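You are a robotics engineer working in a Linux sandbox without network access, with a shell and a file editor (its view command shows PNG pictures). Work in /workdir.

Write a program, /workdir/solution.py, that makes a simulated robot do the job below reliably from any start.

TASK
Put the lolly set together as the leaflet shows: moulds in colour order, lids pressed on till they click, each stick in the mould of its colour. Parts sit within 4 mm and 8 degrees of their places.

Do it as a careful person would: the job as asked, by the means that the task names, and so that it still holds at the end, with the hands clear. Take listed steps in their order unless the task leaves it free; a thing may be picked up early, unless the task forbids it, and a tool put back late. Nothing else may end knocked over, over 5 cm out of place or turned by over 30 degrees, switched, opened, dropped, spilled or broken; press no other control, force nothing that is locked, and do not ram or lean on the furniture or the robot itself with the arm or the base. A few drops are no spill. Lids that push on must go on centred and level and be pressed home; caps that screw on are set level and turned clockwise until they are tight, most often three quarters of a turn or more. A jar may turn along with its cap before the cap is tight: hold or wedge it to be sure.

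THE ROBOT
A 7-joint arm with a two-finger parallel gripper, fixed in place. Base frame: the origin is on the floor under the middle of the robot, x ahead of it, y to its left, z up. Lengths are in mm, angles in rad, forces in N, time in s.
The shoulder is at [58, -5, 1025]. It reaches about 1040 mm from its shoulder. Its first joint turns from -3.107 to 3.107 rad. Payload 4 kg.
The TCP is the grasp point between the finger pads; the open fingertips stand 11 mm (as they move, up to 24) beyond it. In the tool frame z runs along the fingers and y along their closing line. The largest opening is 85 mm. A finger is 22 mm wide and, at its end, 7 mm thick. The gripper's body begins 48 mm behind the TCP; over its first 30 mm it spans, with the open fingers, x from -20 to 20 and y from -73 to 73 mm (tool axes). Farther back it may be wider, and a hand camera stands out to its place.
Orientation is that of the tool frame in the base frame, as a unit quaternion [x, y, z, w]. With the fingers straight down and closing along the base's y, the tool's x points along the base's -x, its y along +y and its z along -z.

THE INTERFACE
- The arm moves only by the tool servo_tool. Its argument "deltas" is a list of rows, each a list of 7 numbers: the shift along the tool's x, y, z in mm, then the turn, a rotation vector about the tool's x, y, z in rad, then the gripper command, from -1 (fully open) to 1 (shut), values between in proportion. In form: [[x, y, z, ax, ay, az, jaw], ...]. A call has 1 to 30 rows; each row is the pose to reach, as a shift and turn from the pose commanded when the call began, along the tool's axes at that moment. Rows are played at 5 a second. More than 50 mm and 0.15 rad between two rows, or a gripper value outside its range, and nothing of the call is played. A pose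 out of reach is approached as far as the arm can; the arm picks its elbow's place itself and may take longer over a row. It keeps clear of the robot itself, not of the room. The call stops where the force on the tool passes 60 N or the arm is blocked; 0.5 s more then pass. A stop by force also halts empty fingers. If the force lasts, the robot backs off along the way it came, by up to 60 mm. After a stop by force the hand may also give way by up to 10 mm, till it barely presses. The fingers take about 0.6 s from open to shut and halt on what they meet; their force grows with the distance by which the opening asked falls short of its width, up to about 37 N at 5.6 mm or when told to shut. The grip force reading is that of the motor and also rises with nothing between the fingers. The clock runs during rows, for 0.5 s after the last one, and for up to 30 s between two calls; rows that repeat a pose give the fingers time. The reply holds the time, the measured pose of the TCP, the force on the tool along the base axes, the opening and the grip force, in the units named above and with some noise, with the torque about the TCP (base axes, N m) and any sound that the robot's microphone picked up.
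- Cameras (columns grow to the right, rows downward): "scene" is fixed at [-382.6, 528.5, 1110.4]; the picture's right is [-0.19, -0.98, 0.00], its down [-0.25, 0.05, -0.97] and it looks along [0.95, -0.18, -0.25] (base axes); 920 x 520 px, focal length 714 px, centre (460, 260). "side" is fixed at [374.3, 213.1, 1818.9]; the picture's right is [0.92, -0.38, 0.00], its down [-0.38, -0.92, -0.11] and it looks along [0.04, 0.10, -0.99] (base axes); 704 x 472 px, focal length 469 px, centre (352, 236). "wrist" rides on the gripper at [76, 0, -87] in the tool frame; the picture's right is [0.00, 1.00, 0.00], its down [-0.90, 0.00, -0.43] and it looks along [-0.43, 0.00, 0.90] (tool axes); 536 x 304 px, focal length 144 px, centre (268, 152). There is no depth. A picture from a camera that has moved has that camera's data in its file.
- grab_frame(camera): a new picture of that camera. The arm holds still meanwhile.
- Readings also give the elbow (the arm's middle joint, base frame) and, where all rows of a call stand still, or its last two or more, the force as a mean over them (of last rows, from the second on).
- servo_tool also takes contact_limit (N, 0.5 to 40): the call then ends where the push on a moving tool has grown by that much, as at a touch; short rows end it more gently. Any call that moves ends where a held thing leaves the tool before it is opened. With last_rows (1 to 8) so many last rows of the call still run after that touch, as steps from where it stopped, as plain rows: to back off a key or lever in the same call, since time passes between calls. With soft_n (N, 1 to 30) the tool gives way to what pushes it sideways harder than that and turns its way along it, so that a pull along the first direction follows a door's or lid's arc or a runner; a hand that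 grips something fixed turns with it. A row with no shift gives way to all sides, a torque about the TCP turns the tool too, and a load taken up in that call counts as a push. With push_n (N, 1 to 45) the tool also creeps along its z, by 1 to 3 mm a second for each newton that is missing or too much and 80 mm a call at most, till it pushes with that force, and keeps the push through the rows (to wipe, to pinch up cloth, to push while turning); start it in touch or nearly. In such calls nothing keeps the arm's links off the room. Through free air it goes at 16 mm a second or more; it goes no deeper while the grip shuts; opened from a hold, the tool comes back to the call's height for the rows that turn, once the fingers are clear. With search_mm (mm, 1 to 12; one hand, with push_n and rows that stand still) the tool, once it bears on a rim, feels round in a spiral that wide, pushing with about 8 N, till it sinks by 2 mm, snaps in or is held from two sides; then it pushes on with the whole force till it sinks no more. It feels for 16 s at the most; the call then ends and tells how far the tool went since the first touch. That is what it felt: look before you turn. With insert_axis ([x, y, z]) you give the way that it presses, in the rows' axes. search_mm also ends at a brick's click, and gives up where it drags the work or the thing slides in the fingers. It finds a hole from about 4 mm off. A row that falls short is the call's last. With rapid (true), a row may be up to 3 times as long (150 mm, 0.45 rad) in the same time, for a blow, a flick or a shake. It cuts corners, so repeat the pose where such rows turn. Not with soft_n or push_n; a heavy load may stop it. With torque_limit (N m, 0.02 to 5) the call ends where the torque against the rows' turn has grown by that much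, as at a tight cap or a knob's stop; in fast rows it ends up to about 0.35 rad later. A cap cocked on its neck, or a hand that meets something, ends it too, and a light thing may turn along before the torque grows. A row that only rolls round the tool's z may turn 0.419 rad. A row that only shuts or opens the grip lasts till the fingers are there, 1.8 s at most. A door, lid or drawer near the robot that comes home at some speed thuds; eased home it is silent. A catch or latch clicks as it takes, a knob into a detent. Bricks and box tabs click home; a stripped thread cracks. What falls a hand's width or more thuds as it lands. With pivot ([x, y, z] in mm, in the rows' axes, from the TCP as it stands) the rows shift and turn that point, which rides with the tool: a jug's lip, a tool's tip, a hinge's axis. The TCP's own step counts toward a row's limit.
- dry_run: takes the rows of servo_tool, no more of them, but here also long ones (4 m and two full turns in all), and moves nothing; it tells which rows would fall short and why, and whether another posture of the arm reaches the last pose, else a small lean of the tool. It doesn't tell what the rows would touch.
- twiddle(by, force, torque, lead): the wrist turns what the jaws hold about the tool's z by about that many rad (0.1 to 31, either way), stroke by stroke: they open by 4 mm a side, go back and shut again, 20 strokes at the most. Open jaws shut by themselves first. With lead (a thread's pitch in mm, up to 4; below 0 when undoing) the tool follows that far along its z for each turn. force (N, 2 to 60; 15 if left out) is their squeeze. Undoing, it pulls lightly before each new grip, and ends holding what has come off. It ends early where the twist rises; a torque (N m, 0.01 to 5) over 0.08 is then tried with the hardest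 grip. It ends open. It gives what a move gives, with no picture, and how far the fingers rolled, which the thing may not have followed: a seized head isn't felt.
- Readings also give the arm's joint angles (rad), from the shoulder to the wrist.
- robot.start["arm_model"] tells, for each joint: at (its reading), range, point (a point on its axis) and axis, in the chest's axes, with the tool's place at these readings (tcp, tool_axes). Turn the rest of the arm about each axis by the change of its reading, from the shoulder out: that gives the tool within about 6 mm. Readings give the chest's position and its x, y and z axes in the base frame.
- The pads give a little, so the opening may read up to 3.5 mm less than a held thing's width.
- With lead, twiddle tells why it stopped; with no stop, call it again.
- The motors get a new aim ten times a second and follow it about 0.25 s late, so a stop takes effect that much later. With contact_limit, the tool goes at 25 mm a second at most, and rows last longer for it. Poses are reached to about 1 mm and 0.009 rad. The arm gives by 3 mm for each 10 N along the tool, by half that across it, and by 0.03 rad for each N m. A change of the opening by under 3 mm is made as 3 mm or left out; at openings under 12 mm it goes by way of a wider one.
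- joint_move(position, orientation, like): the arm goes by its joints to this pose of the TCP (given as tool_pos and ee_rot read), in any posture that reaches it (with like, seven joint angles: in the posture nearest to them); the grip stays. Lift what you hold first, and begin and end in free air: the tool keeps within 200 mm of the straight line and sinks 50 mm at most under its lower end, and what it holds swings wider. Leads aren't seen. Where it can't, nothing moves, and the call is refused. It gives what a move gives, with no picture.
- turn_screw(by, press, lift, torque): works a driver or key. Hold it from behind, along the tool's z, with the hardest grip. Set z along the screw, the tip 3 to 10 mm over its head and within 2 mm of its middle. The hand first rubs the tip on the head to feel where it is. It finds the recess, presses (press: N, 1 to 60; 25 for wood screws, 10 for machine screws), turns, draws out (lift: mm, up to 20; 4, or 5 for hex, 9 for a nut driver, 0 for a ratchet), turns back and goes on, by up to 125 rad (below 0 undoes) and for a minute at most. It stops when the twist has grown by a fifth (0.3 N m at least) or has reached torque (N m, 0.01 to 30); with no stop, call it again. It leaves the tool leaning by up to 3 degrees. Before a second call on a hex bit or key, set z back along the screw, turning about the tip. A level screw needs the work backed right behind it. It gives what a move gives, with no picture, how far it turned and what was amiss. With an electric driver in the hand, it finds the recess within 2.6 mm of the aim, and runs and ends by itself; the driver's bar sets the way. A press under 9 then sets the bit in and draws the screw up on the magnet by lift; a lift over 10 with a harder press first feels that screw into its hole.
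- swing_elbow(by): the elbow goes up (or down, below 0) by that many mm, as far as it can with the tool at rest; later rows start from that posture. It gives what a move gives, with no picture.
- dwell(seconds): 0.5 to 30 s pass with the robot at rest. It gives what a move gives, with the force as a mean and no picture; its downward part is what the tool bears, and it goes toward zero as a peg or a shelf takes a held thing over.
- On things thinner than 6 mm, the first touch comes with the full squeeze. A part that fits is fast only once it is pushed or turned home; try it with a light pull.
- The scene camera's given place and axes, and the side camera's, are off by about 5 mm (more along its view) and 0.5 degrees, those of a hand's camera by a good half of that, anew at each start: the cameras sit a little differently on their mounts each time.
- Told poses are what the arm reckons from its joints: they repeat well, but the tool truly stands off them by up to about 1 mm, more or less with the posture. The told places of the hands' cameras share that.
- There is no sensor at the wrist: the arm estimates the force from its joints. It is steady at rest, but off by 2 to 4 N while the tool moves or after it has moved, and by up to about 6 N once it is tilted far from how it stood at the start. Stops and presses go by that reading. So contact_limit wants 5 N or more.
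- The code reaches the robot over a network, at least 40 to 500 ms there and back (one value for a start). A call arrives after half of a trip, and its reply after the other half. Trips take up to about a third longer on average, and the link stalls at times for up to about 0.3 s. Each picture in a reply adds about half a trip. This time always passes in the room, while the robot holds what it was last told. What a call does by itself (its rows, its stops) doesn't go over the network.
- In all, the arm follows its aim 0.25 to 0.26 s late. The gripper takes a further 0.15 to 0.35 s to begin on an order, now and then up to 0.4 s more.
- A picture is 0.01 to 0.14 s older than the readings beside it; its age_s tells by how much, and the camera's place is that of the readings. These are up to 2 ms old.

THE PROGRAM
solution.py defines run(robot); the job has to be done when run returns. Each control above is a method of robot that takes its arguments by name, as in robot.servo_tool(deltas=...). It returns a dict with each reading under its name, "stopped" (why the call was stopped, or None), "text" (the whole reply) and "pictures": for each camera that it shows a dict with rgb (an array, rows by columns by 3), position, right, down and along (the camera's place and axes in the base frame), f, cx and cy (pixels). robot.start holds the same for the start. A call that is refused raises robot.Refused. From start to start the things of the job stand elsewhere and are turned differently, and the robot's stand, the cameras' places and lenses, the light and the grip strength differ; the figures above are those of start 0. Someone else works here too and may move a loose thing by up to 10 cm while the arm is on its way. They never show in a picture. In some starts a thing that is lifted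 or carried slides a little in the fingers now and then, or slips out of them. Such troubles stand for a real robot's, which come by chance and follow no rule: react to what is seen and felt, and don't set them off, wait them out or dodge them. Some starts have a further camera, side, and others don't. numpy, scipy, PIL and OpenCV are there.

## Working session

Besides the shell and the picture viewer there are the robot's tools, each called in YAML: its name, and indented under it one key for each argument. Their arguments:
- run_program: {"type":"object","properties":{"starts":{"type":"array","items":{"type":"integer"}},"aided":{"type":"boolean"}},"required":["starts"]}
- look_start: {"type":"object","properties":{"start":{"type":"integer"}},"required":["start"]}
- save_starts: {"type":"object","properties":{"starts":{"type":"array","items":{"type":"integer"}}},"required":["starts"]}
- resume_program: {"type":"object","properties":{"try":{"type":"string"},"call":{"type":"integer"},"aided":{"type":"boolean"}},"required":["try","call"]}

Start 0 reads:
t: 0.0
tool_pos: [432.3, 157.3, 1069.0]
ee_rot: [0.0, 1.0, 0.001, 0.0]
force: [0.0, 0.0, 0.0]
torque: [0.0, 0.0, 0.0]
gripper_width: 85.1
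gripper_force: 0.0
joint angles: [-0.333, 0.403, -1.075, 1.499, 0.354, 1.45, 2.391]
elbow: [207.9, -61.2, 1413.8]
chest position: [-0.1, -0.0, 1024.9]
chest axes: [[1.0, -0.0002, 0.0], [0.0002, 1.0, 0.0], [0.0, 0.0, 1.0]]
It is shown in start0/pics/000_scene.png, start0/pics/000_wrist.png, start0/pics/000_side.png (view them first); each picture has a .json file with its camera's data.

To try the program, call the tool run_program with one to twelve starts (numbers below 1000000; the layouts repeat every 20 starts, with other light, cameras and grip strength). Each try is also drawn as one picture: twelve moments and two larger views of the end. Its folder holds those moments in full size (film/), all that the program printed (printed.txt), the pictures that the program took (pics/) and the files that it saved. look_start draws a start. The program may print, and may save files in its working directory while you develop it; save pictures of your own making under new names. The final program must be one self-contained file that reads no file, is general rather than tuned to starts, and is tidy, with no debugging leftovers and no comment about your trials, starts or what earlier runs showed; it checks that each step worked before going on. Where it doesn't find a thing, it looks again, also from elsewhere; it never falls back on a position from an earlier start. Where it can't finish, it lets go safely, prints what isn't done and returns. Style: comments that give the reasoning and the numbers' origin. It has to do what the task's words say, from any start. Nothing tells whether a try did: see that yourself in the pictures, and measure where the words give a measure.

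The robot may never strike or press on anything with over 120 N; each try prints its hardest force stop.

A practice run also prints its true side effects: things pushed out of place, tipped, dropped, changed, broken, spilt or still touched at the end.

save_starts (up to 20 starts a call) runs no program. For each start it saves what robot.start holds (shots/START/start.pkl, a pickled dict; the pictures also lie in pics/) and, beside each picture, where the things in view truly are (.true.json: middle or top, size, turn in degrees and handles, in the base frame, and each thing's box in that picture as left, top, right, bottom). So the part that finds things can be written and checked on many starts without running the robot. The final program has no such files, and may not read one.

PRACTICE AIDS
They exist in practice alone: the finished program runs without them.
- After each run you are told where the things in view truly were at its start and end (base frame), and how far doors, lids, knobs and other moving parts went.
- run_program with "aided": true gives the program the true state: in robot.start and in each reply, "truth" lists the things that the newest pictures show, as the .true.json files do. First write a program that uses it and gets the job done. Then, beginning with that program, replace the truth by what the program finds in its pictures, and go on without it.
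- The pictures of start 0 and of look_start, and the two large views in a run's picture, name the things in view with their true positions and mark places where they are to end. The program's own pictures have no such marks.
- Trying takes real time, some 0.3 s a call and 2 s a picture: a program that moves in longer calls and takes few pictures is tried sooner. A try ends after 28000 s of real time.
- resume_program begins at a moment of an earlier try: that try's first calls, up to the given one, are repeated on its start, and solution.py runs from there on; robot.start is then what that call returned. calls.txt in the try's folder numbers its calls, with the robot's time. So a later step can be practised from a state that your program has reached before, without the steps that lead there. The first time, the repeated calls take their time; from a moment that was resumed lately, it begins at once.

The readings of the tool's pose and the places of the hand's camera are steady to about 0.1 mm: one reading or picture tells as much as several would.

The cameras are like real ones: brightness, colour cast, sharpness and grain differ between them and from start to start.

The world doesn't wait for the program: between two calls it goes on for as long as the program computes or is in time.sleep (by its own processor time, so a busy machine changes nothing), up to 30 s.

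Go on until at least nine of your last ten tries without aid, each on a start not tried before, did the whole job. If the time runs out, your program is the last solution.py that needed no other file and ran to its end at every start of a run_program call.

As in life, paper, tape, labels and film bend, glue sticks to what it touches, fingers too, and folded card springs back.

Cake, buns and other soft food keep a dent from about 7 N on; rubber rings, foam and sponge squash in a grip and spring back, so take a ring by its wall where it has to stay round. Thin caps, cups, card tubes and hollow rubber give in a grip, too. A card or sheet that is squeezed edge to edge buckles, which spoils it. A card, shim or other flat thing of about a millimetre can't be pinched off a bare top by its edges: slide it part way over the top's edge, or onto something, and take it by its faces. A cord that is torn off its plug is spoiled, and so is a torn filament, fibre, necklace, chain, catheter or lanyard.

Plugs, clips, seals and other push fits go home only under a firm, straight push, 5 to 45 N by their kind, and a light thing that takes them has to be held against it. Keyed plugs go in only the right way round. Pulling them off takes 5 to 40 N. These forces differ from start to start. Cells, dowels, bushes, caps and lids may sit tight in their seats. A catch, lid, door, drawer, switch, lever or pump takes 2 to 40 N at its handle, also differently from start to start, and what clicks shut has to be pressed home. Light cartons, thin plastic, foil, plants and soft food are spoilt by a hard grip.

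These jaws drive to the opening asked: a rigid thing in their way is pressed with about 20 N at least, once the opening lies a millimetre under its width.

```bash
cd /workdir; ls -laR . | head -50; cat start0/pics/*.json; nproc; free -g; python3 -V; pip list 2>/dev/null
```

```text
.:
total 16
drwxr-xr-x  4 agent agent 4096 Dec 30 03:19 .
drwxr-xr-x 22 root  root  4096 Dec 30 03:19 ..
drwxr-xr-x  2 agent agent 4096 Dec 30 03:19 pics
drwxr-xr-x  3 agent agent 4096 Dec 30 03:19 start0

./pics:
total 8
drwxr-xr-x 2 agent agent 4096 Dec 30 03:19 .
drwxr-xr-x 4 agent agent 4096 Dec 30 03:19 ..

./start0:
total 12
drwxr-xr-x 3 agent agent 4096 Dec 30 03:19 .
drwxr-xr-x 4 agent agent 4096 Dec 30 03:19 ..
drwxr-xr-x 2 agent agent 4096 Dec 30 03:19 pics

./start0/pics:
total 1496
drwxr-xr-x 2 agent agent   4096 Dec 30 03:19 .
drwxr-xr-x 3 agent agent   4096 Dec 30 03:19 ..
-rw-r--r-- 1 agent agent    197 Jan  1  1970 000_scene.json
-rw-r--r-- 1 agent agent 734093 Jan  1  1970 000_scene.png
-rw-r--r-- 1 agent agent    193 Jan  1  1970 000_side.json
-rw-r--r-- 1 agent agent 514886 Jan  1  1970 000_side.png
-rw-r--r-- 1 agent agent    192 Jan  1  1970 000_wrist.json
-rw-r--r-- 1 agent agent 257496 Jan  1  1970 000_wrist.png
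{"position": [-382.6, 528.5, 1110.4], "right": [-0.191, -0.9816, 0.0], "down": [-0.2492, 0.0485, -0.9672], "along": [0.9494, -0.1847, -0.2539], "f": 714.3, "cx": 460.0, "cy": 260.0, "age_s": 0.103}{"position": [374.3, 213.1, 1818.9], "right": [0.923, -0.3847, 0.0], "down": [-0.3824, -0.9175, -0.1092], "along": [0.042, 0.1008, -0.994], "f": 468.7, "cx": 352.0, "cy": 236.0, "age_s": 0.103}{"position": [356.0, 157.6, 1155.8], "right": [0.0019, 1.0, 0.002], "down": [0.9033, -0.0026, 0.4291], "along": [0.4291, 0.0009, -0.9033], "f": 144.5, "cx": 268.0, "cy": 152.0, "age_s": 0.052}2
               total        used        free      shared  buff/cache   available
Mem:               3           0           3           0           0           3
Swap:              0           0           0
Python 3.13.15
```

View /workdir/start0/pics/000_scene.png

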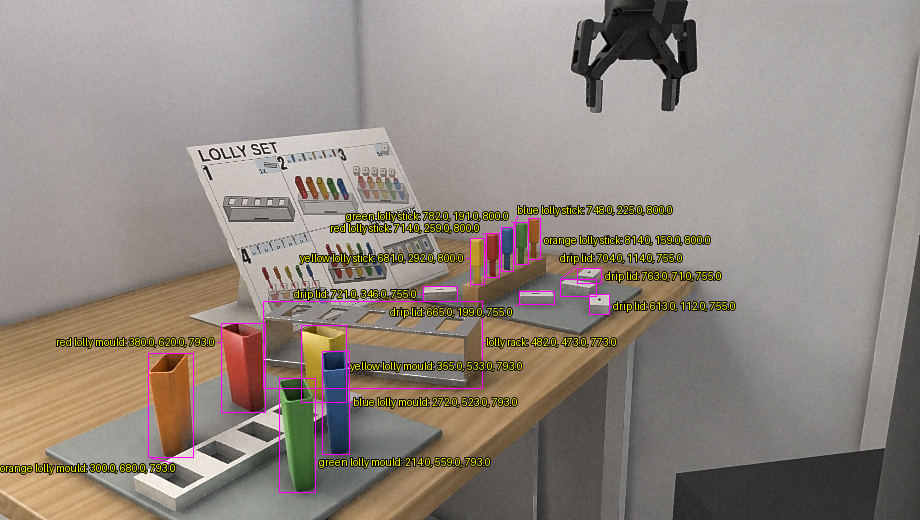

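View /workdir/start0/pics/000_wrist.png

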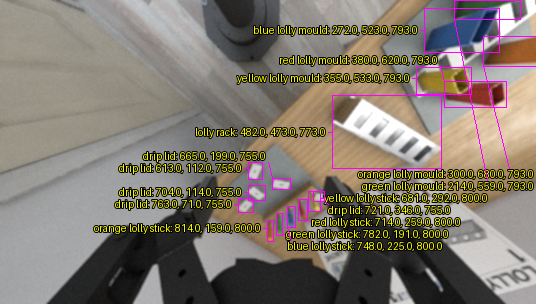

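View /workdir/start0/pics/000_side.png

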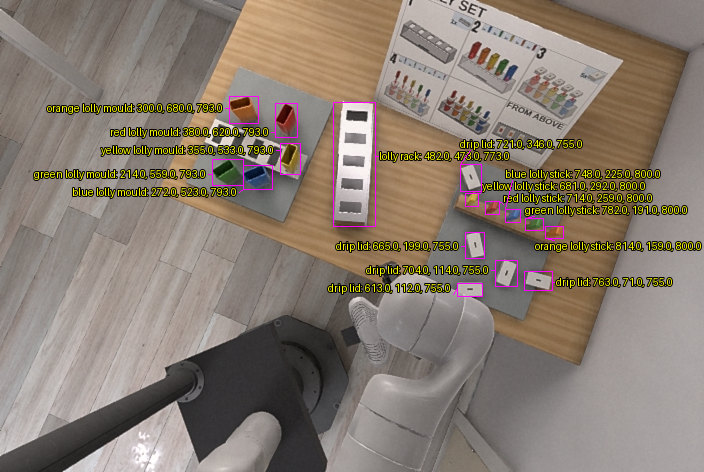

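save_starts:
  starts: [0,1,2,3,4,5,6,7,8,9,10,11,12,13,14,15,16,17,18,19]

```text
shots/0: start.pkl, pics/000_scene.true.json, pics/000_wrist.true.json, pics/000_side.true.json
shots/1: start.pkl, pics/000_scene.true.json, pics/000_wrist.true.json, pics/000_side.true.json
shots/2: start.pkl, pics/000_scene.true.json, pics/000_wrist.true.json, pics/000_side.true.json
shots/3: start.pkl, pics/000_scene.true.json, pics/000_wrist.true.json, pics/000_side.true.json
shots/4: start.pkl, pics/000_scene.true.json, pics/000_wrist.true.json, pics/000_side.true.json
shots/5: start.pkl, pics/000_scene.true.json, pics/000_wrist.true.json, pics/000_side.true.json
shots/6: start.pkl, pics/000_scene.true.json, pics/000_wrist.true.json, pics/000_side.true.json
shots/7: start.pkl, pics/000_scene.true.json, pics/000_wrist.true.json, pics/000_side.true.json
shots/8: start.pkl, pics/000_scene.true.json, pics/000_wrist.true.json, pics/000_side.true.json
shots/9: start.pkl, pics/000_scene.true.json, pics/000_wrist.true.json, pics/000_side.true.json
shots/10: start.pkl, pics/000_scene.true.json, pics/000_wrist.true.json, pics/000_side.true.json
shots/11: start.pkl, pics/000_scene.true.json, pics/000_wrist.true.json, pics/000_side.true.json
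shots/12: start.pkl, pics/000_scene.true.json, pics/000_wrist.true.json, pics/000_side.true.json
shots/13: start.pkl, pics/000_scene.true.json, pics/000_wrist.true.json, pics/000_side.true.json
shots/14: start.pkl, pics/000_scene.true.json, pics/000_wrist.true.json, pics/000_side.true.json
shots/15: start.pkl, pics/000_scene.true.json, pics/000_wrist.true.json, pics/000_side.true.json
shots/16: start.pkl, pics/000_scene.true.json, pics/000_wrist.true.json, pics/000_side.true.json
shots/17: start.pkl, pics/000_scene.true.json, pics/000_wrist.true.json, pics/000_side.true.json
shots/18: start.pkl, pics/000_scene.true.json, pics/000_wrist.true.json, pics/000_side.true.json
shots/19: start.pkl, pics/000_scene.true.json, pics/000_wrist.true.json, pics/000_side.true.json
```

look_start:
  start: 1

```text
t: 0.0
tool_pos: [432.6, -182.9, 1070.9]
ee_rot: [0.001, 1.0, 0.001, -0.001]
force: [0.0, 0.0, 0.0]
torque: [0.0, 0.0, 0.0]
gripper_width: 85.1
gripper_force: 0.0
joint angles: [0.065, 0.286, 0.714, 1.501, -0.188, 1.428, -2.487]
elbow: [183.0, 1.0, 1426.9]
chest position: [0.1, 0.1, 1024.9]
chest axes: [[1.0, 0.0, 0.0], [0.0, 1.0, 0.0], [0.0, 0.0, 1.0]]
pictures: runs/002_start1/pics/000_scene.png, runs/002_start1/pics/000_wrist.png, runs/002_start1/pics/000_side.png
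```

```bash
cd /workdir; ls -R shots/0 runs; cat shots/0/pics/000_side.true.json; echo; python3 -c "
import pickle
d=pickle.load(open('shots/0/start.pkl','rb'))
for k,v in d.items():
    if k!='pictures': print(k,repr(v))
for k,v in d['pictures'].items(): print(k,{a:(b if a!='rgb' else b.shape) for a,b in v.items()})
import numpy,scipy,cv2,PIL
print(numpy.__version__,scipy.__version__,cv2.__version__,PIL.__version__)
try:
    import matplotlib; print(matplotlib.__version__)
except Exception as e: print(e)
"
```

```text
runs:
002_start1

runs/002_start1:
pics

runs/002_start1/pics:
000_scene.json
000_scene.png
000_side.json
000_side.png
000_wrist.json
000_wrist.png

shots/0:
pics
start.pkl

shots/0/pics:
000_scene.json
000_scene.png
000_scene.true.json
000_side.json
000_side.png
000_side.true.json
000_wrist.json
000_wrist.png
000_wrist.true.json
{"time_s": 0.0, "things": [{"name": "lolly rack", "centre": [482.0, 473.0, 773.0], "size": [270.0, 80.0, 66.0], "yaw": -117.0, "tilt": 0, "foot_top_z": [740.0, 806.0], "box": [333, 102, 375, 226]}, {"name": "red lolly mould", "centre": [380.0, 620.0, 793.0], "size": [24.0, 48.0, 90.0], "yaw": -51.0, "tilt": 0, "foot_top_z": [748.0, 838.0], "box": [275, 103, 297, 137]}, {"name": "red lolly stick", "centre": [714.0, 259.0, 800.0], "size": [12.0, 20.0, 105.0], "yaw": -45.0, "tilt": 1, "foot_top_z": [748.0, 853.0], "box": [485, 201, 499, 214]}, {"name": "orange lolly mould", "centre": [300.0, 680.0, 793.0], "size": [24.0, 48.0, 90.0], "yaw": -98.0, "tilt": 0, "foot_top_z": [748.0, 838.0], "box": [229, 96, 258, 123]}, {"name": "orange lolly stick", "centre": [814.0, 159.0, 800.0], "size": [12.0, 20.0, 105.0], "yaw": -45.0, "tilt": 1, "foot_top_z": [748.0, 853.0], "box": [545, 226, 563, 238]}, {"name": "yellow lolly mould", "centre":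 [355.0, 533.0, 793.0], "size": [24.0, 48.0, 90.0], "yaw": -45.0, "tilt": 0, "foot_top_z": [748.0, 838.0], "box": [280, 143, 300, 174]}, {"name": "yellow lolly stick", "centre": [681.0, 292.0, 800.0], "size": [12.0, 20.0, 105.0], "yaw": -45.0, "tilt": 1, "foot_top_z": [748.0, 853.0], "box": [465, 193, 478, 206]}, {"name": "green lolly mould", "centre": [214.0, 559.0, 793.0], "size": [24.0, 48.0, 90.0], "yaw": -80.0, "tilt": 0, "foot_top_z": [748.0, 838.0], "box": [212, 159, 243, 185]}, {"name": "green lolly stick", "centre": [782.0, 191.0, 800.0], "size": [12.0, 20.0, 105.0], "yaw": -45.0, "tilt": 1, "foot_top_z": [748.0, 853.0], "box": [525, 218, 543, 230]}, {"name": "blue lolly mould", "centre": [272.0, 523.0, 793.0], "size": [24.0, 48.0, 90.0], "yaw": -90.0, "tilt": 0, "foot_top_z": [748.0, 838.0], "box": [243, 165, 272, 189]}, {"name": "blue lolly stick", "centre": [748.0, 225.0, 800.0], "size": [12.0, 20.0, 105.0], "yaw": -45.0, "tilt": 1, "foot_top_z": [748.0, 853.0], "box": [505, 209, 520, 222]}, {"name": "drip lid", "centre": [721.0, 346.0, 755.0], "size": [29.0, 53.0, 14.0], "yaw": -4.0, "tilt": 0, "foot_top_z": [748.0, 762.0], "box": [460, 164, 481, 191]}, {"name": "drip lid", "centre": [613.0, 112.0, 755.0], "size": [29.0, 53.0, 14.0], "yaw": -113.0, "tilt": 0, "foot_top_z": [748.0, 762.0], "box": [457, 283, 482, 296]}, {"name": "drip lid", "centre": [665.0, 199.0, 755.0], "size": [29.0, 53.0, 14.0], "yaw": 168.0, "tilt": 0, "foot_top_z": [748.0, 762.0], "box": [465, 232, 484, 258]}, {"name": "drip lid", "centre": [704.0, 114.0, 755.0], "size": [29.0, 53.0, 14.0], "yaw": -45.0, "tilt": 0, "foot_top_z": [748.0, 762.0], "box": [495, 260, 517, 286]}, {"name": "drip lid", "centre": [763.0, 71.0, 755.0], "size": [29.0, 53.0, 14.0], "yaw": -128.0, "tilt": 0, "foot_top_z":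 [748.0, 762.0], "box": [524, 271, 552, 290]}]}
stopped None
text 't: 0.0\ntool_pos: [432.3, 157.3, 1069.0]\nee_rot: [0.0, 1.0, 0.001, 0.0]\nforce: [0.0, 0.0, 0.0]\ntorque: [0.0, 0.0, 0.0]\ngripper_width: 85.1\ngripper_force: 0.0\njoint angles: [-0.333, 0.403, -1.075, 1.499, 0.354, 1.45, 2.391]\nelbow: [207.9, -61.2, 1413.8]\nchest position: [-0.1, -0.0, 1024.9]\nchest axes: [[1.0, -0.0002, 0.0], [0.0002, 1.0, 0.0], [0.0, 0.0, 1.0]]'
t 0.0
tool_pos [432.3, 157.3, 1069.0]
ee_rot [0.0, 1.0, 0.001, 0.0]
force [0.0, 0.0, 0.0]
torque [0.0, 0.0, 0.0]
gripper_width 85.1
gripper_force 0.0
joint angles [-0.333, 0.403, -1.075, 1.499, 0.354, 1.45, 2.391]
elbow [207.9, -61.2, 1413.8]
chest position [-0.1, -0.0, 1024.9]
chest axes [[1.0, -0.0002, 0.0], [0.0002, 1.0, 0.0], [0.0, 0.0, 1.0]]
arm_model {'at': [-0.33406, 0.40282, -1.07582, 1.49941, 0.35395, 1.44967, 2.39058], 'range': [[-3.05433, 3.05433], [-2.19911, 2.19911], [-3.05433, 3.05433], [0.03491, 2.53073], [-3.05433, 3.05433], [-2.04204, 2.04204], [-3.05433, 3.05433]], 'point': [[60.0, 0.0, -128.4], [58.2, -5.1, 0.0], [134.0, -38.1, 193.5], [208.1, -60.6, 389.3], [355.5, 85.0, 366.5], [432.3, 156.9, 353.7], [432.2, 157.2, 186.3]], 'axis': [[0.0, 0.0, 1.0], [0.3279, 0.9447, 0.0], [-0.3703, 0.1285, -0.92], [-0.609, 0.7142, 0.3449], [-0.726, -0.6771, 0.1201], [-0.6819, 0.7314, 0.0008], [0.0, -0.0011, 1.0]], 'slides': [False, False, False, False, False, False, False], 'tcp': [432.2, 157.4, 44.2], 'tool_axes': [[-1.0, 0.0006, 0.0], [0.0006, 1.0, 0.0011], [0.0, 0.0011, -1.0]]}
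scene {'position': array([-382.6,  528.5, 1110.4]), 'right': array([-0.191 , -0.9816,  0.    ]), 'down': array([-0.2492,  0.0485, -0.9672]), 'along': array([ 0.9494, -0.1847, -0.2539]), 'f': 714.3, 'cx': 460.0, 'cy': 260.0, 'age_s': 0.103, 'rgb': (520, 920, 3)}
wrist {'position': array([ 356. ,  157.6, 1155.8]), 'right': array([0.0019, 1.    , 0.002 ]), 'down': array([ 0.9033, -0.0026,  0.4291]), 'along': array([ 4.291e-01,  9.000e-04, -9.033e-01]), 'f': 144.5, 'cx': 268.0, 'cy': 152.0, 'age_s': 0.052, 'rgb': (304, 536, 3)}
side {'position': array([ 374.3,  213.1, 1818.9]), 'right': array([ 0.923 , -0.3847,  0.    ]), 'down': array([-0.3824, -0.9175, -0.1092]), 'along': array([ 0.042 ,  0.1008, -0.994 ]), 'f': 468.7, 'cx': 352.0, 'cy': 236.0, 'age_s': 0.103, 'rgb': (472, 704, 3)}
2.3.5 1.16.1 4.12.0 12.3.0
No module named 'matplotlib'
```

View /workdir/runs/002_start1/pics/000_scene.png

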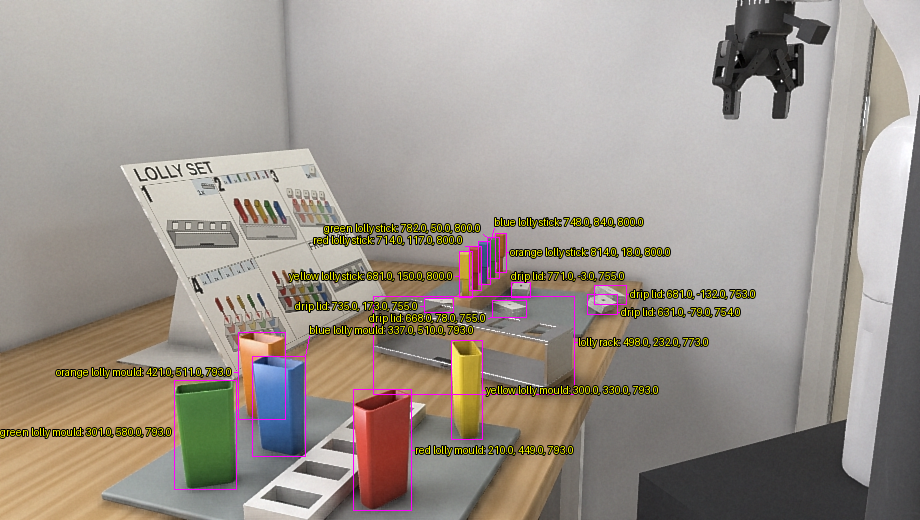

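View /workdir/runs/002_start1/pics/000_side.png

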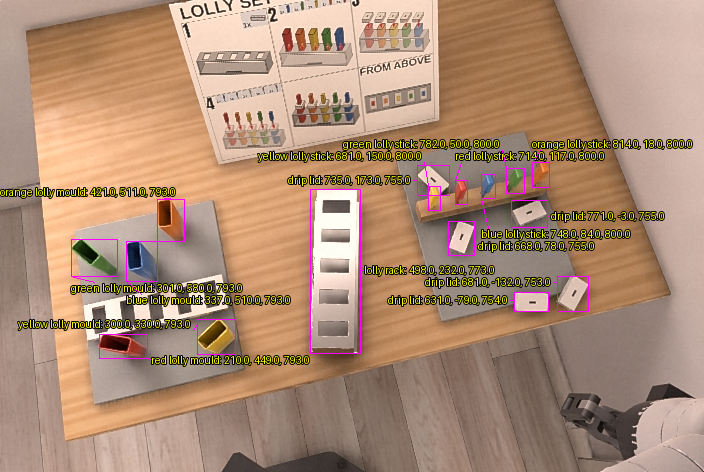

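```bash
cd /workdir; cat > summ.py <<'E'
import pickle,json,glob,numpy as np
for s in range(20):
    d=pickle.load(open(f'shots/{s}/start.pkl','rb'))
    print('== start',s,d['tool_pos'],d['ee_rot'],d['chest position'],[(k,v['rgb'].shape[:2],v['f'],np.round(v['position']).tolist()) for k,v in d['pictures'].items()])
    th={}
    for f in glob.glob(f'shots/{s}/pics/*.true.json'):
        for t in json.load(open(f))['things']:
            th[(t['name'],tuple(t['centre']))]=t
    out=[]
    for k in sorted(th):
        t=th[k]; out.append(f"{t['name'].replace('lolly ','')}{[int(c) for c in t['centre']]}@{int(t['yaw'])}"+(f"t{t['tilt']}" if t['tilt']>1 else ''))
    print('  ',' '.join(out).replace(', ',','))
    print('  ',set((t['name'].split()[-1],tuple(t['size'])) for t in th.values()))
E
python3 summ.py
```

```text
== start 0 [432.3, 157.3, 1069.0] [0.0, 1.0, 0.001, 0.0] [-0.1, -0.0, 1024.9] [('scene', (520, 920), 714.3, [-383.0, 528.0, 1110.0]), ('wrist', (304, 536), 144.5, [356.0, 158.0, 1156.0]), ('side', (472, 704), 468.7, [374.0, 213.0, 1819.0])]
   blue mould[272,523,793]@-90 blue stick[748,225,800]@-45 drip lid[613,112,755]@-113 drip lid[665,199,755]@168 drip lid[704,114,755]@-45 drip lid[721,346,755]@-4 drip lid[763,71,755]@-128 green mould[214,559,793]@-80 green stick[782,191,800]@-45 rack[482,473,773]@-117 orange mould[300,680,793]@-98 orange stick[814,159,800]@-45 red mould[380,620,793]@-51 red stick[714,259,800]@-45 yellow mould[355,533,793]@-45 yellow stick[681,292,800]@-45
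   {('lid', (29.0, 53.0, 14.0)), ('stick', (12.0, 20.0, 105.0)), ('rack', (270.0, 80.0, 66.0)), ('mould', (24.0, 48.0, 90.0))}
== start 1 [432.6, -182.9, 1070.9] [0.001, 1.0, 0.001, -0.001] [0.1, 0.1, 1024.9] [('scene', (520, 920), 714.3, [-320.0, 621.0, 1071.0]), ('wrist', (304, 536), 144.5, [357.0, -184.0, 1158.0]), ('side', (472, 704), 630.0, [284.0, 68.0, 1810.0])]
   blue mould[337,510,793]@133 blue stick[748,84,800]@-45 drip lid[631,-79,754]@-151t23 drip lid[668,78,755]@99 drip lid[681,-132,753]@91t14 drip lid[735,173,755]@-14 drip lid[771,-3,755]@-125 green mould[301,580,793]@-8 green stick[782,50,800]@-45 rack[498,232,773]@-149 orange mould[421,511,793]@128 orange stick[814,18,800]@-45 red mould[210,449,793]@22 red stick[714,117,800]@-45 yellow mould[300,330,793]@-103 yellow stick[681,150,800]@-45
   {('lid', (29.0, 53.0, 14.0)), ('stick', (12.0, 20.0, 105.0)), ('rack', (270.0, 80.0, 66.0)), ('mould', (24.0, 48.0, 90.0))}
== start 2 [118.0, 444.2, 1048.6] [-0.001, 1.0, -0.001, 0.0] [-0.1, -0.0, 1025.0] [('scene', (520, 920), 659.2, [-368.0, 711.0, 1279.0]), ('wrist', (304, 536), 144.5, [41.0, 444.0, 1135.0]), ('side', (472, 704), 464.5, [378.0, -10.0, 1816.0])]
   blue mould[180,463,793]@66 blue stick[677,159,800]@-47 drip lid[536,175,755]@-41 drip lid[544,18,755]@-73 drip lid[614,147,755]@-68 drip lid[620,-38,755]@-153 drip lid[635,71,755]@-21 green mould[296,585,793]@88 green stick[710,123,800]@-47 rack[452,347,773]@-171 orange mould[94,559,793]@-122 orange stick[740,90,800]@-47 red mould[213,658,793]@-87 red stick[645,193,800]@-47 yellow mould[354,515,793]@164 yellow stick[613,228,800]@-47
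   {('lid', (29.0, 53.0, 14.0)), ('stick', (12.0, 20.0, 105.0)), ('rack', (270.0, 80.0, 66.0)), ('mould', (24.0, 48.0, 90.0))}
== start 3 [191.4, 431.2, 993.8] [0.0, 1.0, 0.0, 0.0] [-0.0, 0.0, 1024.8] [('scene', (520, 920), 714.3, [-818.0, 460.0, 1295.0]), ('wrist', (304, 536), 144.5, [115.0, 432.0, 1080.0]), ('side', (472, 704), 601.1, [-97.0, 253.0, 2102.0])]
   blue mould[139,467,793]@170 blue stick[677,165,800]@-51 drip lid[484,133,755]@36 drip lid[562,9,755]@56 drip lid[579,126,755]@-125 drip lid[636,151,755]@-140 drip lid[703,46,755]@50 green mould[267,626,793]@-99 green stick[707,128,800]@-51 rack[435,313,773]@45 orange mould[94,534,793]@118 orange stick[735,92,800]@-51 red mould[150,658,785]@135 red stick[647,202,800]@-51 yellow mould[227,377,793]@-125 yellow stick[618,239,800]@-51
   {('lid', (29.0, 53.0, 14.0)), ('stick', (12.0, 20.0, 105.0)), ('rack', (270.0, 80.0, 66.0)), ('mould', (24.0, 48.0, 90.0))}
== start 4 [267.5, 373.9, 1032.4] [0.0, 1.0, 0.0, -0.001] [-0.1, -0.2, 1024.8] [('scene', (520, 920), 706.4, [-367.0, 438.0, 1260.0]), ('wrist', (304, 536), 144.5, [192.0, 374.0, 1119.0]), ('side', (472, 704), 648.4, [354.0, 40.0, 1853.0])]
   blue mould[305,512,793]@-23 blue stick[777,47,800]@-42 drip lid[645,72,755]@49 drip lid[685,-150,751]@-128t19 drip lid[708,-98,755]@-115 drip lid[719,36,755]@-130 drip lid[866,30,755]@47 green mould[443,442,793]@-35 green stick[814,14,800]@-42 rack[562,245,773]@44 orange mould[177,426,793]@44 orange stick[847,-16,800]@-42 red mould[238,368,793]@174 red stick[742,78,800]@-42 yellow mould[335,286,793]@51 yellow stick[707,109,800]@-42
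   {('lid', (29.0, 53.0, 14.0)), ('stick', (12.0, 20.0, 105.0)), ('rack', (270.0, 80.0, 66.0)), ('mould', (24.0, 48.0, 90.0))}
== start 5 [458.9, 32.7, 1093.1] [0.001, 1.0, 0.0, 0.001] [0.0, -0.3, 1024.9] [('scene', (520, 920), 662.3, [-410.0, 809.0, 1230.0]), ('wrist', (304, 536), 144.5, [382.0, 32.0, 1180.0]), ('side', (472, 704), 423.6, [257.0, 348.0, 1879.0])]
   blue mould[55,622,793]@154 blue stick[686,237,800]@-47 drip lid[523,135,755]@-109 drip lid[574,195,755]@-47 drip lid[577,279,755]@-93 drip lid[617,11,752]@-32t12 drip lid[617,139,755]@38 green mould[96,578,793]@119 green stick[719,201,800]@-47 rack[430,418,773]@92 orange mould[202,706,793]@-148 orange stick[750,168,800]@-47 red mould[316,666,793]@39 red stick[654,271,800]@-47 yellow mould[238,481,793]@48 yellow stick[622,305,800]@-47
   {('lid', (29.0, 53.0, 14.0)), ('stick', (12.0, 20.0, 105.0)), ('rack', (270.0, 80.0, 66.0)), ('mould', (24.0, 48.0, 90.0))}
== start 6 [350.3, 253.5, 1010.7] [0.0, 1.0, 0.001, 0.0] [-0.0, 0.0, 1024.6] [('scene', (520, 920), 665.1, [-399.0, 604.0, 1195.0]), ('wrist', (304, 536), 144.5, [274.0, 253.0, 1098.0]), ('side', (472, 704), 648.4, [44.0, -17.0, 2116.0])]
   blue mould[188,486,793]@147 blue stick[748,155,800]@-45 drip lid[581,63,755]@9 drip lid[637,109,755]@-45 drip lid[663,44,755]@-70 drip lid[693,285,753]@130t23 drip lid[701,-45,755]@71 green mould[130,580,785]@104 green stick[782,120,800]@-45 rack[517,348,773]@78 orange mould[374,555,793]@-95 orange stick[814,88,800]@-45 red mould[253,421,793]@41 red stick[714,188,800]@-45 yellow mould[457,455,756]@-19t82 yellow stick[681,221,800]@-45
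   {('lid', (29.0, 53.0, 14.0)), ('stick', (12.0, 20.0, 105.0)), ('rack', (270.0, 80.0, 66.0)), ('mould', (24.0, 48.0, 90.0))}
== start 7 [282.9, 344.7, 1049.4] [0.0, 1.0, 0.0, 0.0] [0.1, -0.1, 1024.8] [('scene', (520, 920), 714.3, [-436.0, 416.0, 1270.0]), ('wrist', (304, 536), 144.5, [206.0, 345.0, 1136.0]), ('side', (472, 704), 648.4, [94.0, 26.0, 2117.0])]
   blue mould[221,601,793]@-164 blue stick[651,196,800]@-42 drip lid[510,83,755]@4 drip lid[525,213,755]@54 drip lid[565,12,755]@-86 drip lid[638,-1,755]@126 drip lid[648,82,755]@-99 green mould[316,595,793]@37 green stick[687,164,800]@-42 rack[419,389,773]@6 orange mould[128,500,793]@61 orange stick[721,133,800]@-42 red mould[243,665,793]@-117 red stick[616,228,800]@-42 yellow mould[412,531,751]@-38t88 yellow stick[581,259,800]@-42
   {('lid', (29.0, 53.0, 14.0)), ('stick', (12.0, 20.0, 105.0)), ('rack', (270.0, 80.0, 66.0)), ('mould', (24.0, 48.0, 90.0))}
== start 8 [447.3, -107.5, 1078.7] [0.0, 1.0, 0.0, 0.0] [0.1, 0.1, 1024.9] [('scene', (520, 920), 714.3, [-750.0, 483.0, 1374.0]), ('wrist', (304, 536), 144.5, [372.0, -108.0, 1166.0]), ('side', (472, 704), 447.5, [49.0, 253.0, 1788.0])]
   blue mould[437,482,793]@-20 blue stick[748,84,800]@-45 drip lid[566,63,755]@-152 drip lid[651,-79,755]@8 drip lid[669,54,755]@-50 drip lid[741,3,755]@-111 drip lid[838,61,755]@50 green mould[229,392,793]@-59 green stick[782,49,800]@-45 rack[524,285,773]@-67 orange mould[163,496,793]@-164 orange stick[814,17,800]@-45 red mould[344,530,793]@24 red stick[714,117,800]@-45 yellow mould[388,426,793]@30 yellow stick[681,150,800]@-45
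   {('lid', (29.0, 53.0, 14.0)), ('stick', (12.0, 20.0, 105.0)), ('rack', (270.0, 80.0, 66.0)), ('mould', (24.0, 48.0, 90.0))}
== start 9 [512.5, 132.1, 1029.1] [0.0, 1.0, 0.0, 0.0] [-0.0, 0.0, 1024.9] [('scene', (520, 920), 714.3, [-526.0, 956.0, 1277.0]), ('wrist', (304, 536), 144.5, [437.0, 133.0, 1116.0]), ('side', (472, 704), 648.4, [125.0, -61.0, 2188.0])]
   blue mould[294,312,793]@-174 blue stick[784,52,800]@-45 drip lid[606,38,755]@-45 drip lid[664,-118,753]@87t13 drip lid[734,26,755]@172 drip lid[757,-147,755]@-173 drip lid[785,-49,755]@145 green mould[460,459,793]@-117 green stick[818,18,800]@-45 rack[600,239,773]@6 orange mould[178,444,793]@95 orange stick[850,-14,800]@-45 red mould[259,370,793]@-60 red stick[751,85,800]@-45 yellow mould[428,395,793]@153 yellow stick[717,118,800]@-45
   {('lid', (29.0, 53.0, 14.0)), ('stick', (12.0, 20.0, 105.0)), ('rack', (270.0, 80.0, 66.0)), ('mould', (24.0, 48.0, 90.0))}
== start 10 [378.8, 261.0, 1080.3] [0.002, 1.0, 0.001, 0.001] [-0.0, 0.1, 1024.9] [('scene', (520, 920), 685.5, [-392.0, 684.0, 1259.0]), ('wrist', (304, 536), 144.5, [302.0, 261.0, 1167.0]), ('side', (472, 704), 534.0, [495.0, 390.0, 1863.0])]
   blue mould[118,545,793]@164 blue stick[677,155,800]@-45 drip lid[518,129,755]@-7 drip lid[570,11,755]@-22 drip lid[615,129,755]@-144 drip lid[616,-45,755]@-103 drip lid[773,114,755]@-135 green mould[301,576,793]@-44 green stick[711,120,800]@-45 rack[470,305,773]@-150 orange mould[173,431,793]@-43 orange stick[743,88,800]@-45 red mould[217,614,793]@-43 red stick[644,188,800]@-45 yellow mould[414,461,751]@130t88 yellow stick[610,221,800]@-45
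   {('lid', (29.0, 53.0, 14.0)), ('stick', (12.0, 20.0, 105.0)), ('rack', (270.0, 80.0, 66.0)), ('mould', (24.0, 48.0, 90.0))}
== start 11 [455.8, 59.9, 1059.6] [0.0, 1.0, 0.0, 0.0] [-0.2, 0.1, 1024.8] [('scene', (520, 920), 680.7, [-407.0, 597.0, 1292.0]), ('wrist', (304, 536), 144.5, [379.0, 60.0, 1146.0]), ('side', (472, 704), 467.6, [511.0, 351.0, 1837.0])]
   blue mould[184,431,793]@10 blue stick[667,158,800]@-51 drip lid[515,62,755]@-57 drip lid[523,160,755]@-51 drip lid[574,21,755]@-172 drip lid[633,83,755]@-19 drip lid[658,-20,753]@-34t18 green mould[325,583,793]@120 green stick[698,120,800]@-51 rack[388,317,773]@180 orange mould[149,491,793]@-51 orange stick[727,85,800]@-51 red mould[134,645,785]@138 red stick[638,194,800]@-51 yellow mould[366,531,793]@171 yellow stick[608,231,800]@-51
   {('lid', (29.0, 53.0, 14.0)), ('stick', (12.0, 20.0, 105.0)), ('rack', (270.0, 80.0, 66.0)), ('mould', (24.0, 48.0, 90.0))}
== start 12 [322.6, 367.7, 1022.2] [0.0, 1.0, 0.001, 0.001] [-0.1, 0.3, 1024.6] [('scene', (520, 920), 714.3, [-802.0, 815.0, 1330.0]), ('wrist', (304, 536), 144.5, [246.0, 367.0, 1109.0]), ('side', (472, 704), 648.4, [6.0, 156.0, 2155.0])]
   blue mould[210,682,793]@28 blue stick[609,225,800]@-47 drip lid[429,234,754]@-102t14 drip lid[469,112,755]@130 drip lid[528,33,755]@-33 drip lid[560,105,755]@-145 drip lid[719,177,755]@-164 green mould[125,739,793]@-110 green stick[642,189,800]@-47 rack[326,408,773]@50 orange mould[96,552,793]@14 orange stick[673,156,800]@-47 red mould[164,508,793]@43 red stick[577,259,800]@-47 yellow mould[280,583,793]@147 yellow stick[545,293,800]@-47
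   {('lid', (29.0, 53.0, 14.0)), ('stick', (12.0, 20.0, 105.0)), ('rack', (270.0, 80.0, 66.0)), ('mould', (24.0, 48.0, 90.0))}
== start 13 [87.9, 450.7, 1043.1] [0.0, 1.0, 0.001, 0.001] [0.1, 0.2, 1024.8] [('scene', (520, 920), 714.3, [-384.0, 760.0, 1127.0]), ('wrist', (304, 536), 144.5, [11.0, 451.0, 1130.0]), ('side', (472, 704), 617.0, [292.0, 265.0, 1836.0])]
   blue mould[318,660,793]@-53 blue stick[712,261,800]@-45 drip lid[516,234,755]@155 drip lid[554,168,755]@-104 drip lid[633,203,755]@-55 drip lid[664,38,752]@-61t15 drip lid[822,175,751]@-47t19 green mould[279,750,793]@-112 green stick[747,226,800]@-45 rack[429,499,773]@50 orange mould[134,668,793]@26 orange stick[779,194,800]@-45 red mould[243,497,793]@124 red stick[679,294,800]@-45 yellow mould[369,610,793]@-38 yellow stick[646,327,800]@-45
   {('lid', (29.0, 53.0, 14.0)), ('stick', (12.0, 20.0, 105.0)), ('rack', (270.0, 80.0, 66.0)), ('mould', (24.0, 48.0, 90.0))}
== start 14 [189.6, 418.9, 1074.7] [0.0, 1.0, 0.0, 0.0] [0.0, -0.2, 1024.6] [('scene', (520, 920), 714.3, [-669.0, 766.0, 1256.0]), ('wrist', (304, 536), 144.5, [113.0, 418.0, 1161.0]), ('side', (472, 704), 517.8, [380.0, 59.0, 1851.0])]
   blue mould[390,458,793]@-42 blue stick[748,84,800]@-45 drip lid[532,34,751]@-179t17 drip lid[603,-22,755]@82 drip lid[721,-49,755]@-37 drip lid[776,-77,753]@-50t21 drip lid[798,107,755]@-130 green mould[311,566,793]@45 green stick[782,49,800]@-45 rack[509,258,773]@-101 orange mould[447,495,793]@109 orange stick[814,17,800]@-45 red mould[180,559,785]@-103 red stick[714,117,800]@-45 yellow mould[311,322,793]@-49 yellow stick[681,150,800]@-45
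   {('lid', (29.0, 53.0, 14.0)), ('stick', (12.0, 20.0, 105.0)), ('rack', (270.0, 80.0, 66.0)), ('mould', (24.0, 48.0, 90.0))}
== start 15 [457.4, 46.2, 1052.3] [0.0, 1.0, 0.0, 0.0] [0.0, 0.2, 1024.9] [('scene', (520, 920), 714.3, [-716.0, 879.0, 1219.0]), ('wrist', (304, 536), 144.5, [381.0, 46.0, 1139.0]), ('side', (472, 704), 585.5, [324.0, 145.0, 1854.0])]
   blue mould[187,566,793]@-24 blue stick[755,244,800]@-51 drip lid[611,108,754]@-44t16 drip lid[615,264,755]@-69 drip lid[699,138,755]@-51 drip lid[703,38,755]@-176t15 drip lid[755,87,755]@-80 green mould[258,478,793]@71 green stick[786,206,800]@-51 rack[491,386,773]@-124 orange mould[123,631,785]@-63 orange stick[814,170,800]@-51 red mould[338,636,793]@54 red stick[726,280,800]@-51 yellow mould[427,566,793]@-35 yellow stick[697,317,800]@-51
   {('lid', (29.0, 53.0, 14.0)), ('stick', (12.0, 20.0, 105.0)), ('rack', (270.0, 80.0, 66.0)), ('mould', (24.0, 48.0, 90.0))}
== start 16 [403.0, 151.7, 1014.9] [0.0, 1.0, 0.0, 0.001] [-0.0, -0.0, 1024.7] [('scene', (520, 920), 714.3, [-682.0, 603.0, 1386.0]), ('wrist', (304, 536), 144.5, [327.0, 152.0, 1102.0]), ('side', (472, 704), 474.0, [390.0, -59.0, 1827.0])]
   blue mould[152,472,793]@-8 blue stick[748,84,800]@-45 drip lid[569,97,752]@-41t20 drip lid[575,-22,755]@80t17 drip lid[649,11,755]@-82 drip lid[670,-121,754]@-112t18 drip lid[775,-41,755]@165 green mould[235,372,793]@67 green stick[782,49,800]@-45 rack[507,284,773]@-174 orange mould[395,483,793]@-141 orange stick[814,17,800]@-45 red mould[350,540,793]@161 red stick[714,117,800]@-45 yellow mould[509,424,751]@153t88 yellow stick[681,150,800]@-45
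   {('lid', (29.0, 53.0, 14.0)), ('stick', (12.0, 20.0, 105.0)), ('rack', (270.0, 80.0, 66.0)), ('mould', (24.0, 48.0, 90.0))}
== start 17 [135.7, 350.8, 1099.4] [0.0, 1.0, 0.0, 0.0] [-0.0, 0.2, 1024.9] [('scene', (520, 920), 702.1, [-277.0, 820.0, 1256.0]), ('wrist', (304, 536), 144.5, [60.0, 350.0, 1186.0]), ('side', (472, 704), 493.6, [297.0, -35.0, 1844.0])]
   blue mould[92,464,793]@4 blue stick[676,93,800]@-46 drip lid[456,32,754]@-90t14 drip lid[540,-57,754]@10t15 drip lid[589,-112,753]@21t15 drip lid[634,-71,755]@35 drip lid[661,36,755]@34 green mould[192,391,793]@-90 green stick[710,58,800]@-46 rack[447,274,773]@-148 orange mould[358,485,793]@60 orange stick[741,25,800]@-46 red mould[312,448,793]@31 red stick[643,127,800]@-46 yellow mould[277,239,751]@115t88 yellow stick[611,160,800]@-46
   {('lid', (29.0, 53.0, 14.0)), ('stick', (12.0, 20.0, 105.0)), ('rack', (270.0, 80.0, 66.0)), ('mould', (24.0, 48.0, 90.0))}
== start 18 [395.0, 234.7, 1102.1] [0.0, 1.0, 0.0, 0.0] [-0.1, 0.1, 1024.8] [('scene', (520, 920), 714.3, [-627.0, 837.0, 1259.0]), ('wrist', (304, 536), 144.5, [319.0, 234.0, 1189.0]), ('side', (472, 704), 504.6, [506.0, 255.0, 1849.0])]
   blue mould[320,474,793]@91 blue stick[713,58,800]@-44 drip lid[485,-7,753]@-109t13 drip lid[586,-82,755]@-10 drip lid[603,12,755]@-44 drip lid[694,-134,755]@2 drip lid[705,-17,755]@-148 green mould[249,349,793]@172 green stick[747,24,800]@-44 rack[478,231,773]@-80 orange mould[143,389,793]@-166 orange stick[780,-8,800]@-44 red mould[133,505,785]@139 red stick[679,91,800]@-44 yellow mould[410,418,793]@111 yellow stick[646,124,800]@-44
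   {('lid', (29.0, 53.0, 14.0)), ('stick', (12.0, 20.0, 105.0)), ('rack', (270.0, 80.0, 66.0)), ('mould', (24.0, 48.0, 90.0))}
== start 19 [457.9, 33.0, 1086.9] [-0.001, 1.0, 0.0, 0.0] [0.1, -0.1, 1024.8] [('scene', (520, 920), 674.4, [-291.0, 743.0, 1209.0]), ('wrist', (304, 536), 144.5, [382.0, 32.0, 1173.0]), ('side', (472, 704), 488.4, [179.0, 307.0, 1815.0])]
   blue mould[257,411,793]@-58 blue stick[748,155,800]@-45 drip lid[577,164,754]@96t16 drip lid[663,-20,755]@83 drip lid[678,132,755]@0 drip lid[718,70,755]@43 drip lid[858,124,755]@-146 green mould[172,544,793]@-71 green stick[782,120,800]@-45 rack[546,308,773]@30 orange mould[436,573,793]@152 orange stick[814,88,800]@-45 red mould[350,610,793]@4 red stick[714,188,800]@-45 yellow mould[386,349,751]@-5t88 yellow stick[681,221,800]@-45
   {('lid', (29.0, 53.0, 14.0)), ('stick', (12.0, 20.0, 105.0)), ('rack', (270.0, 80.0, 66.0)), ('mould', (24.0, 48.0, 90.0))}
```

```bash
cd /workdir; mkdir -p v; python3 -c "
import pickle,cv2,numpy as np
for name,cam,(w,h) in [('side','side',(560,376)),('scene','scene',(640,362))]:
  ims=[]
  for s in range(20):
    d=pickle.load(open(f'shots/{s}/start.pkl','rb'))
    if cam in d['pictures']:
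        im=cv2.resize(d['pictures'][cam]['rgb'][:,:,::-1],(w,h),interpolation=cv2.INTER_AREA)
    else: im=np.zeros((h,w,3),np.uint8)
    im=im.copy();cv2.putText(im,str(s),(5,25),0,1,(0,0,255),2);ims.append(im)
  ims.append(ims[0]*0)
  for k,(a,b) in enumerate([(0,12),(12,21)]):
    x=ims[a:b]
    cv2.imwrite(f'v/{name}{k}.jpg',np.vstack([np.hstack(x[i:i+3]) for i in range(0,len(x),3)]))
"
```

```text
(no output)
```

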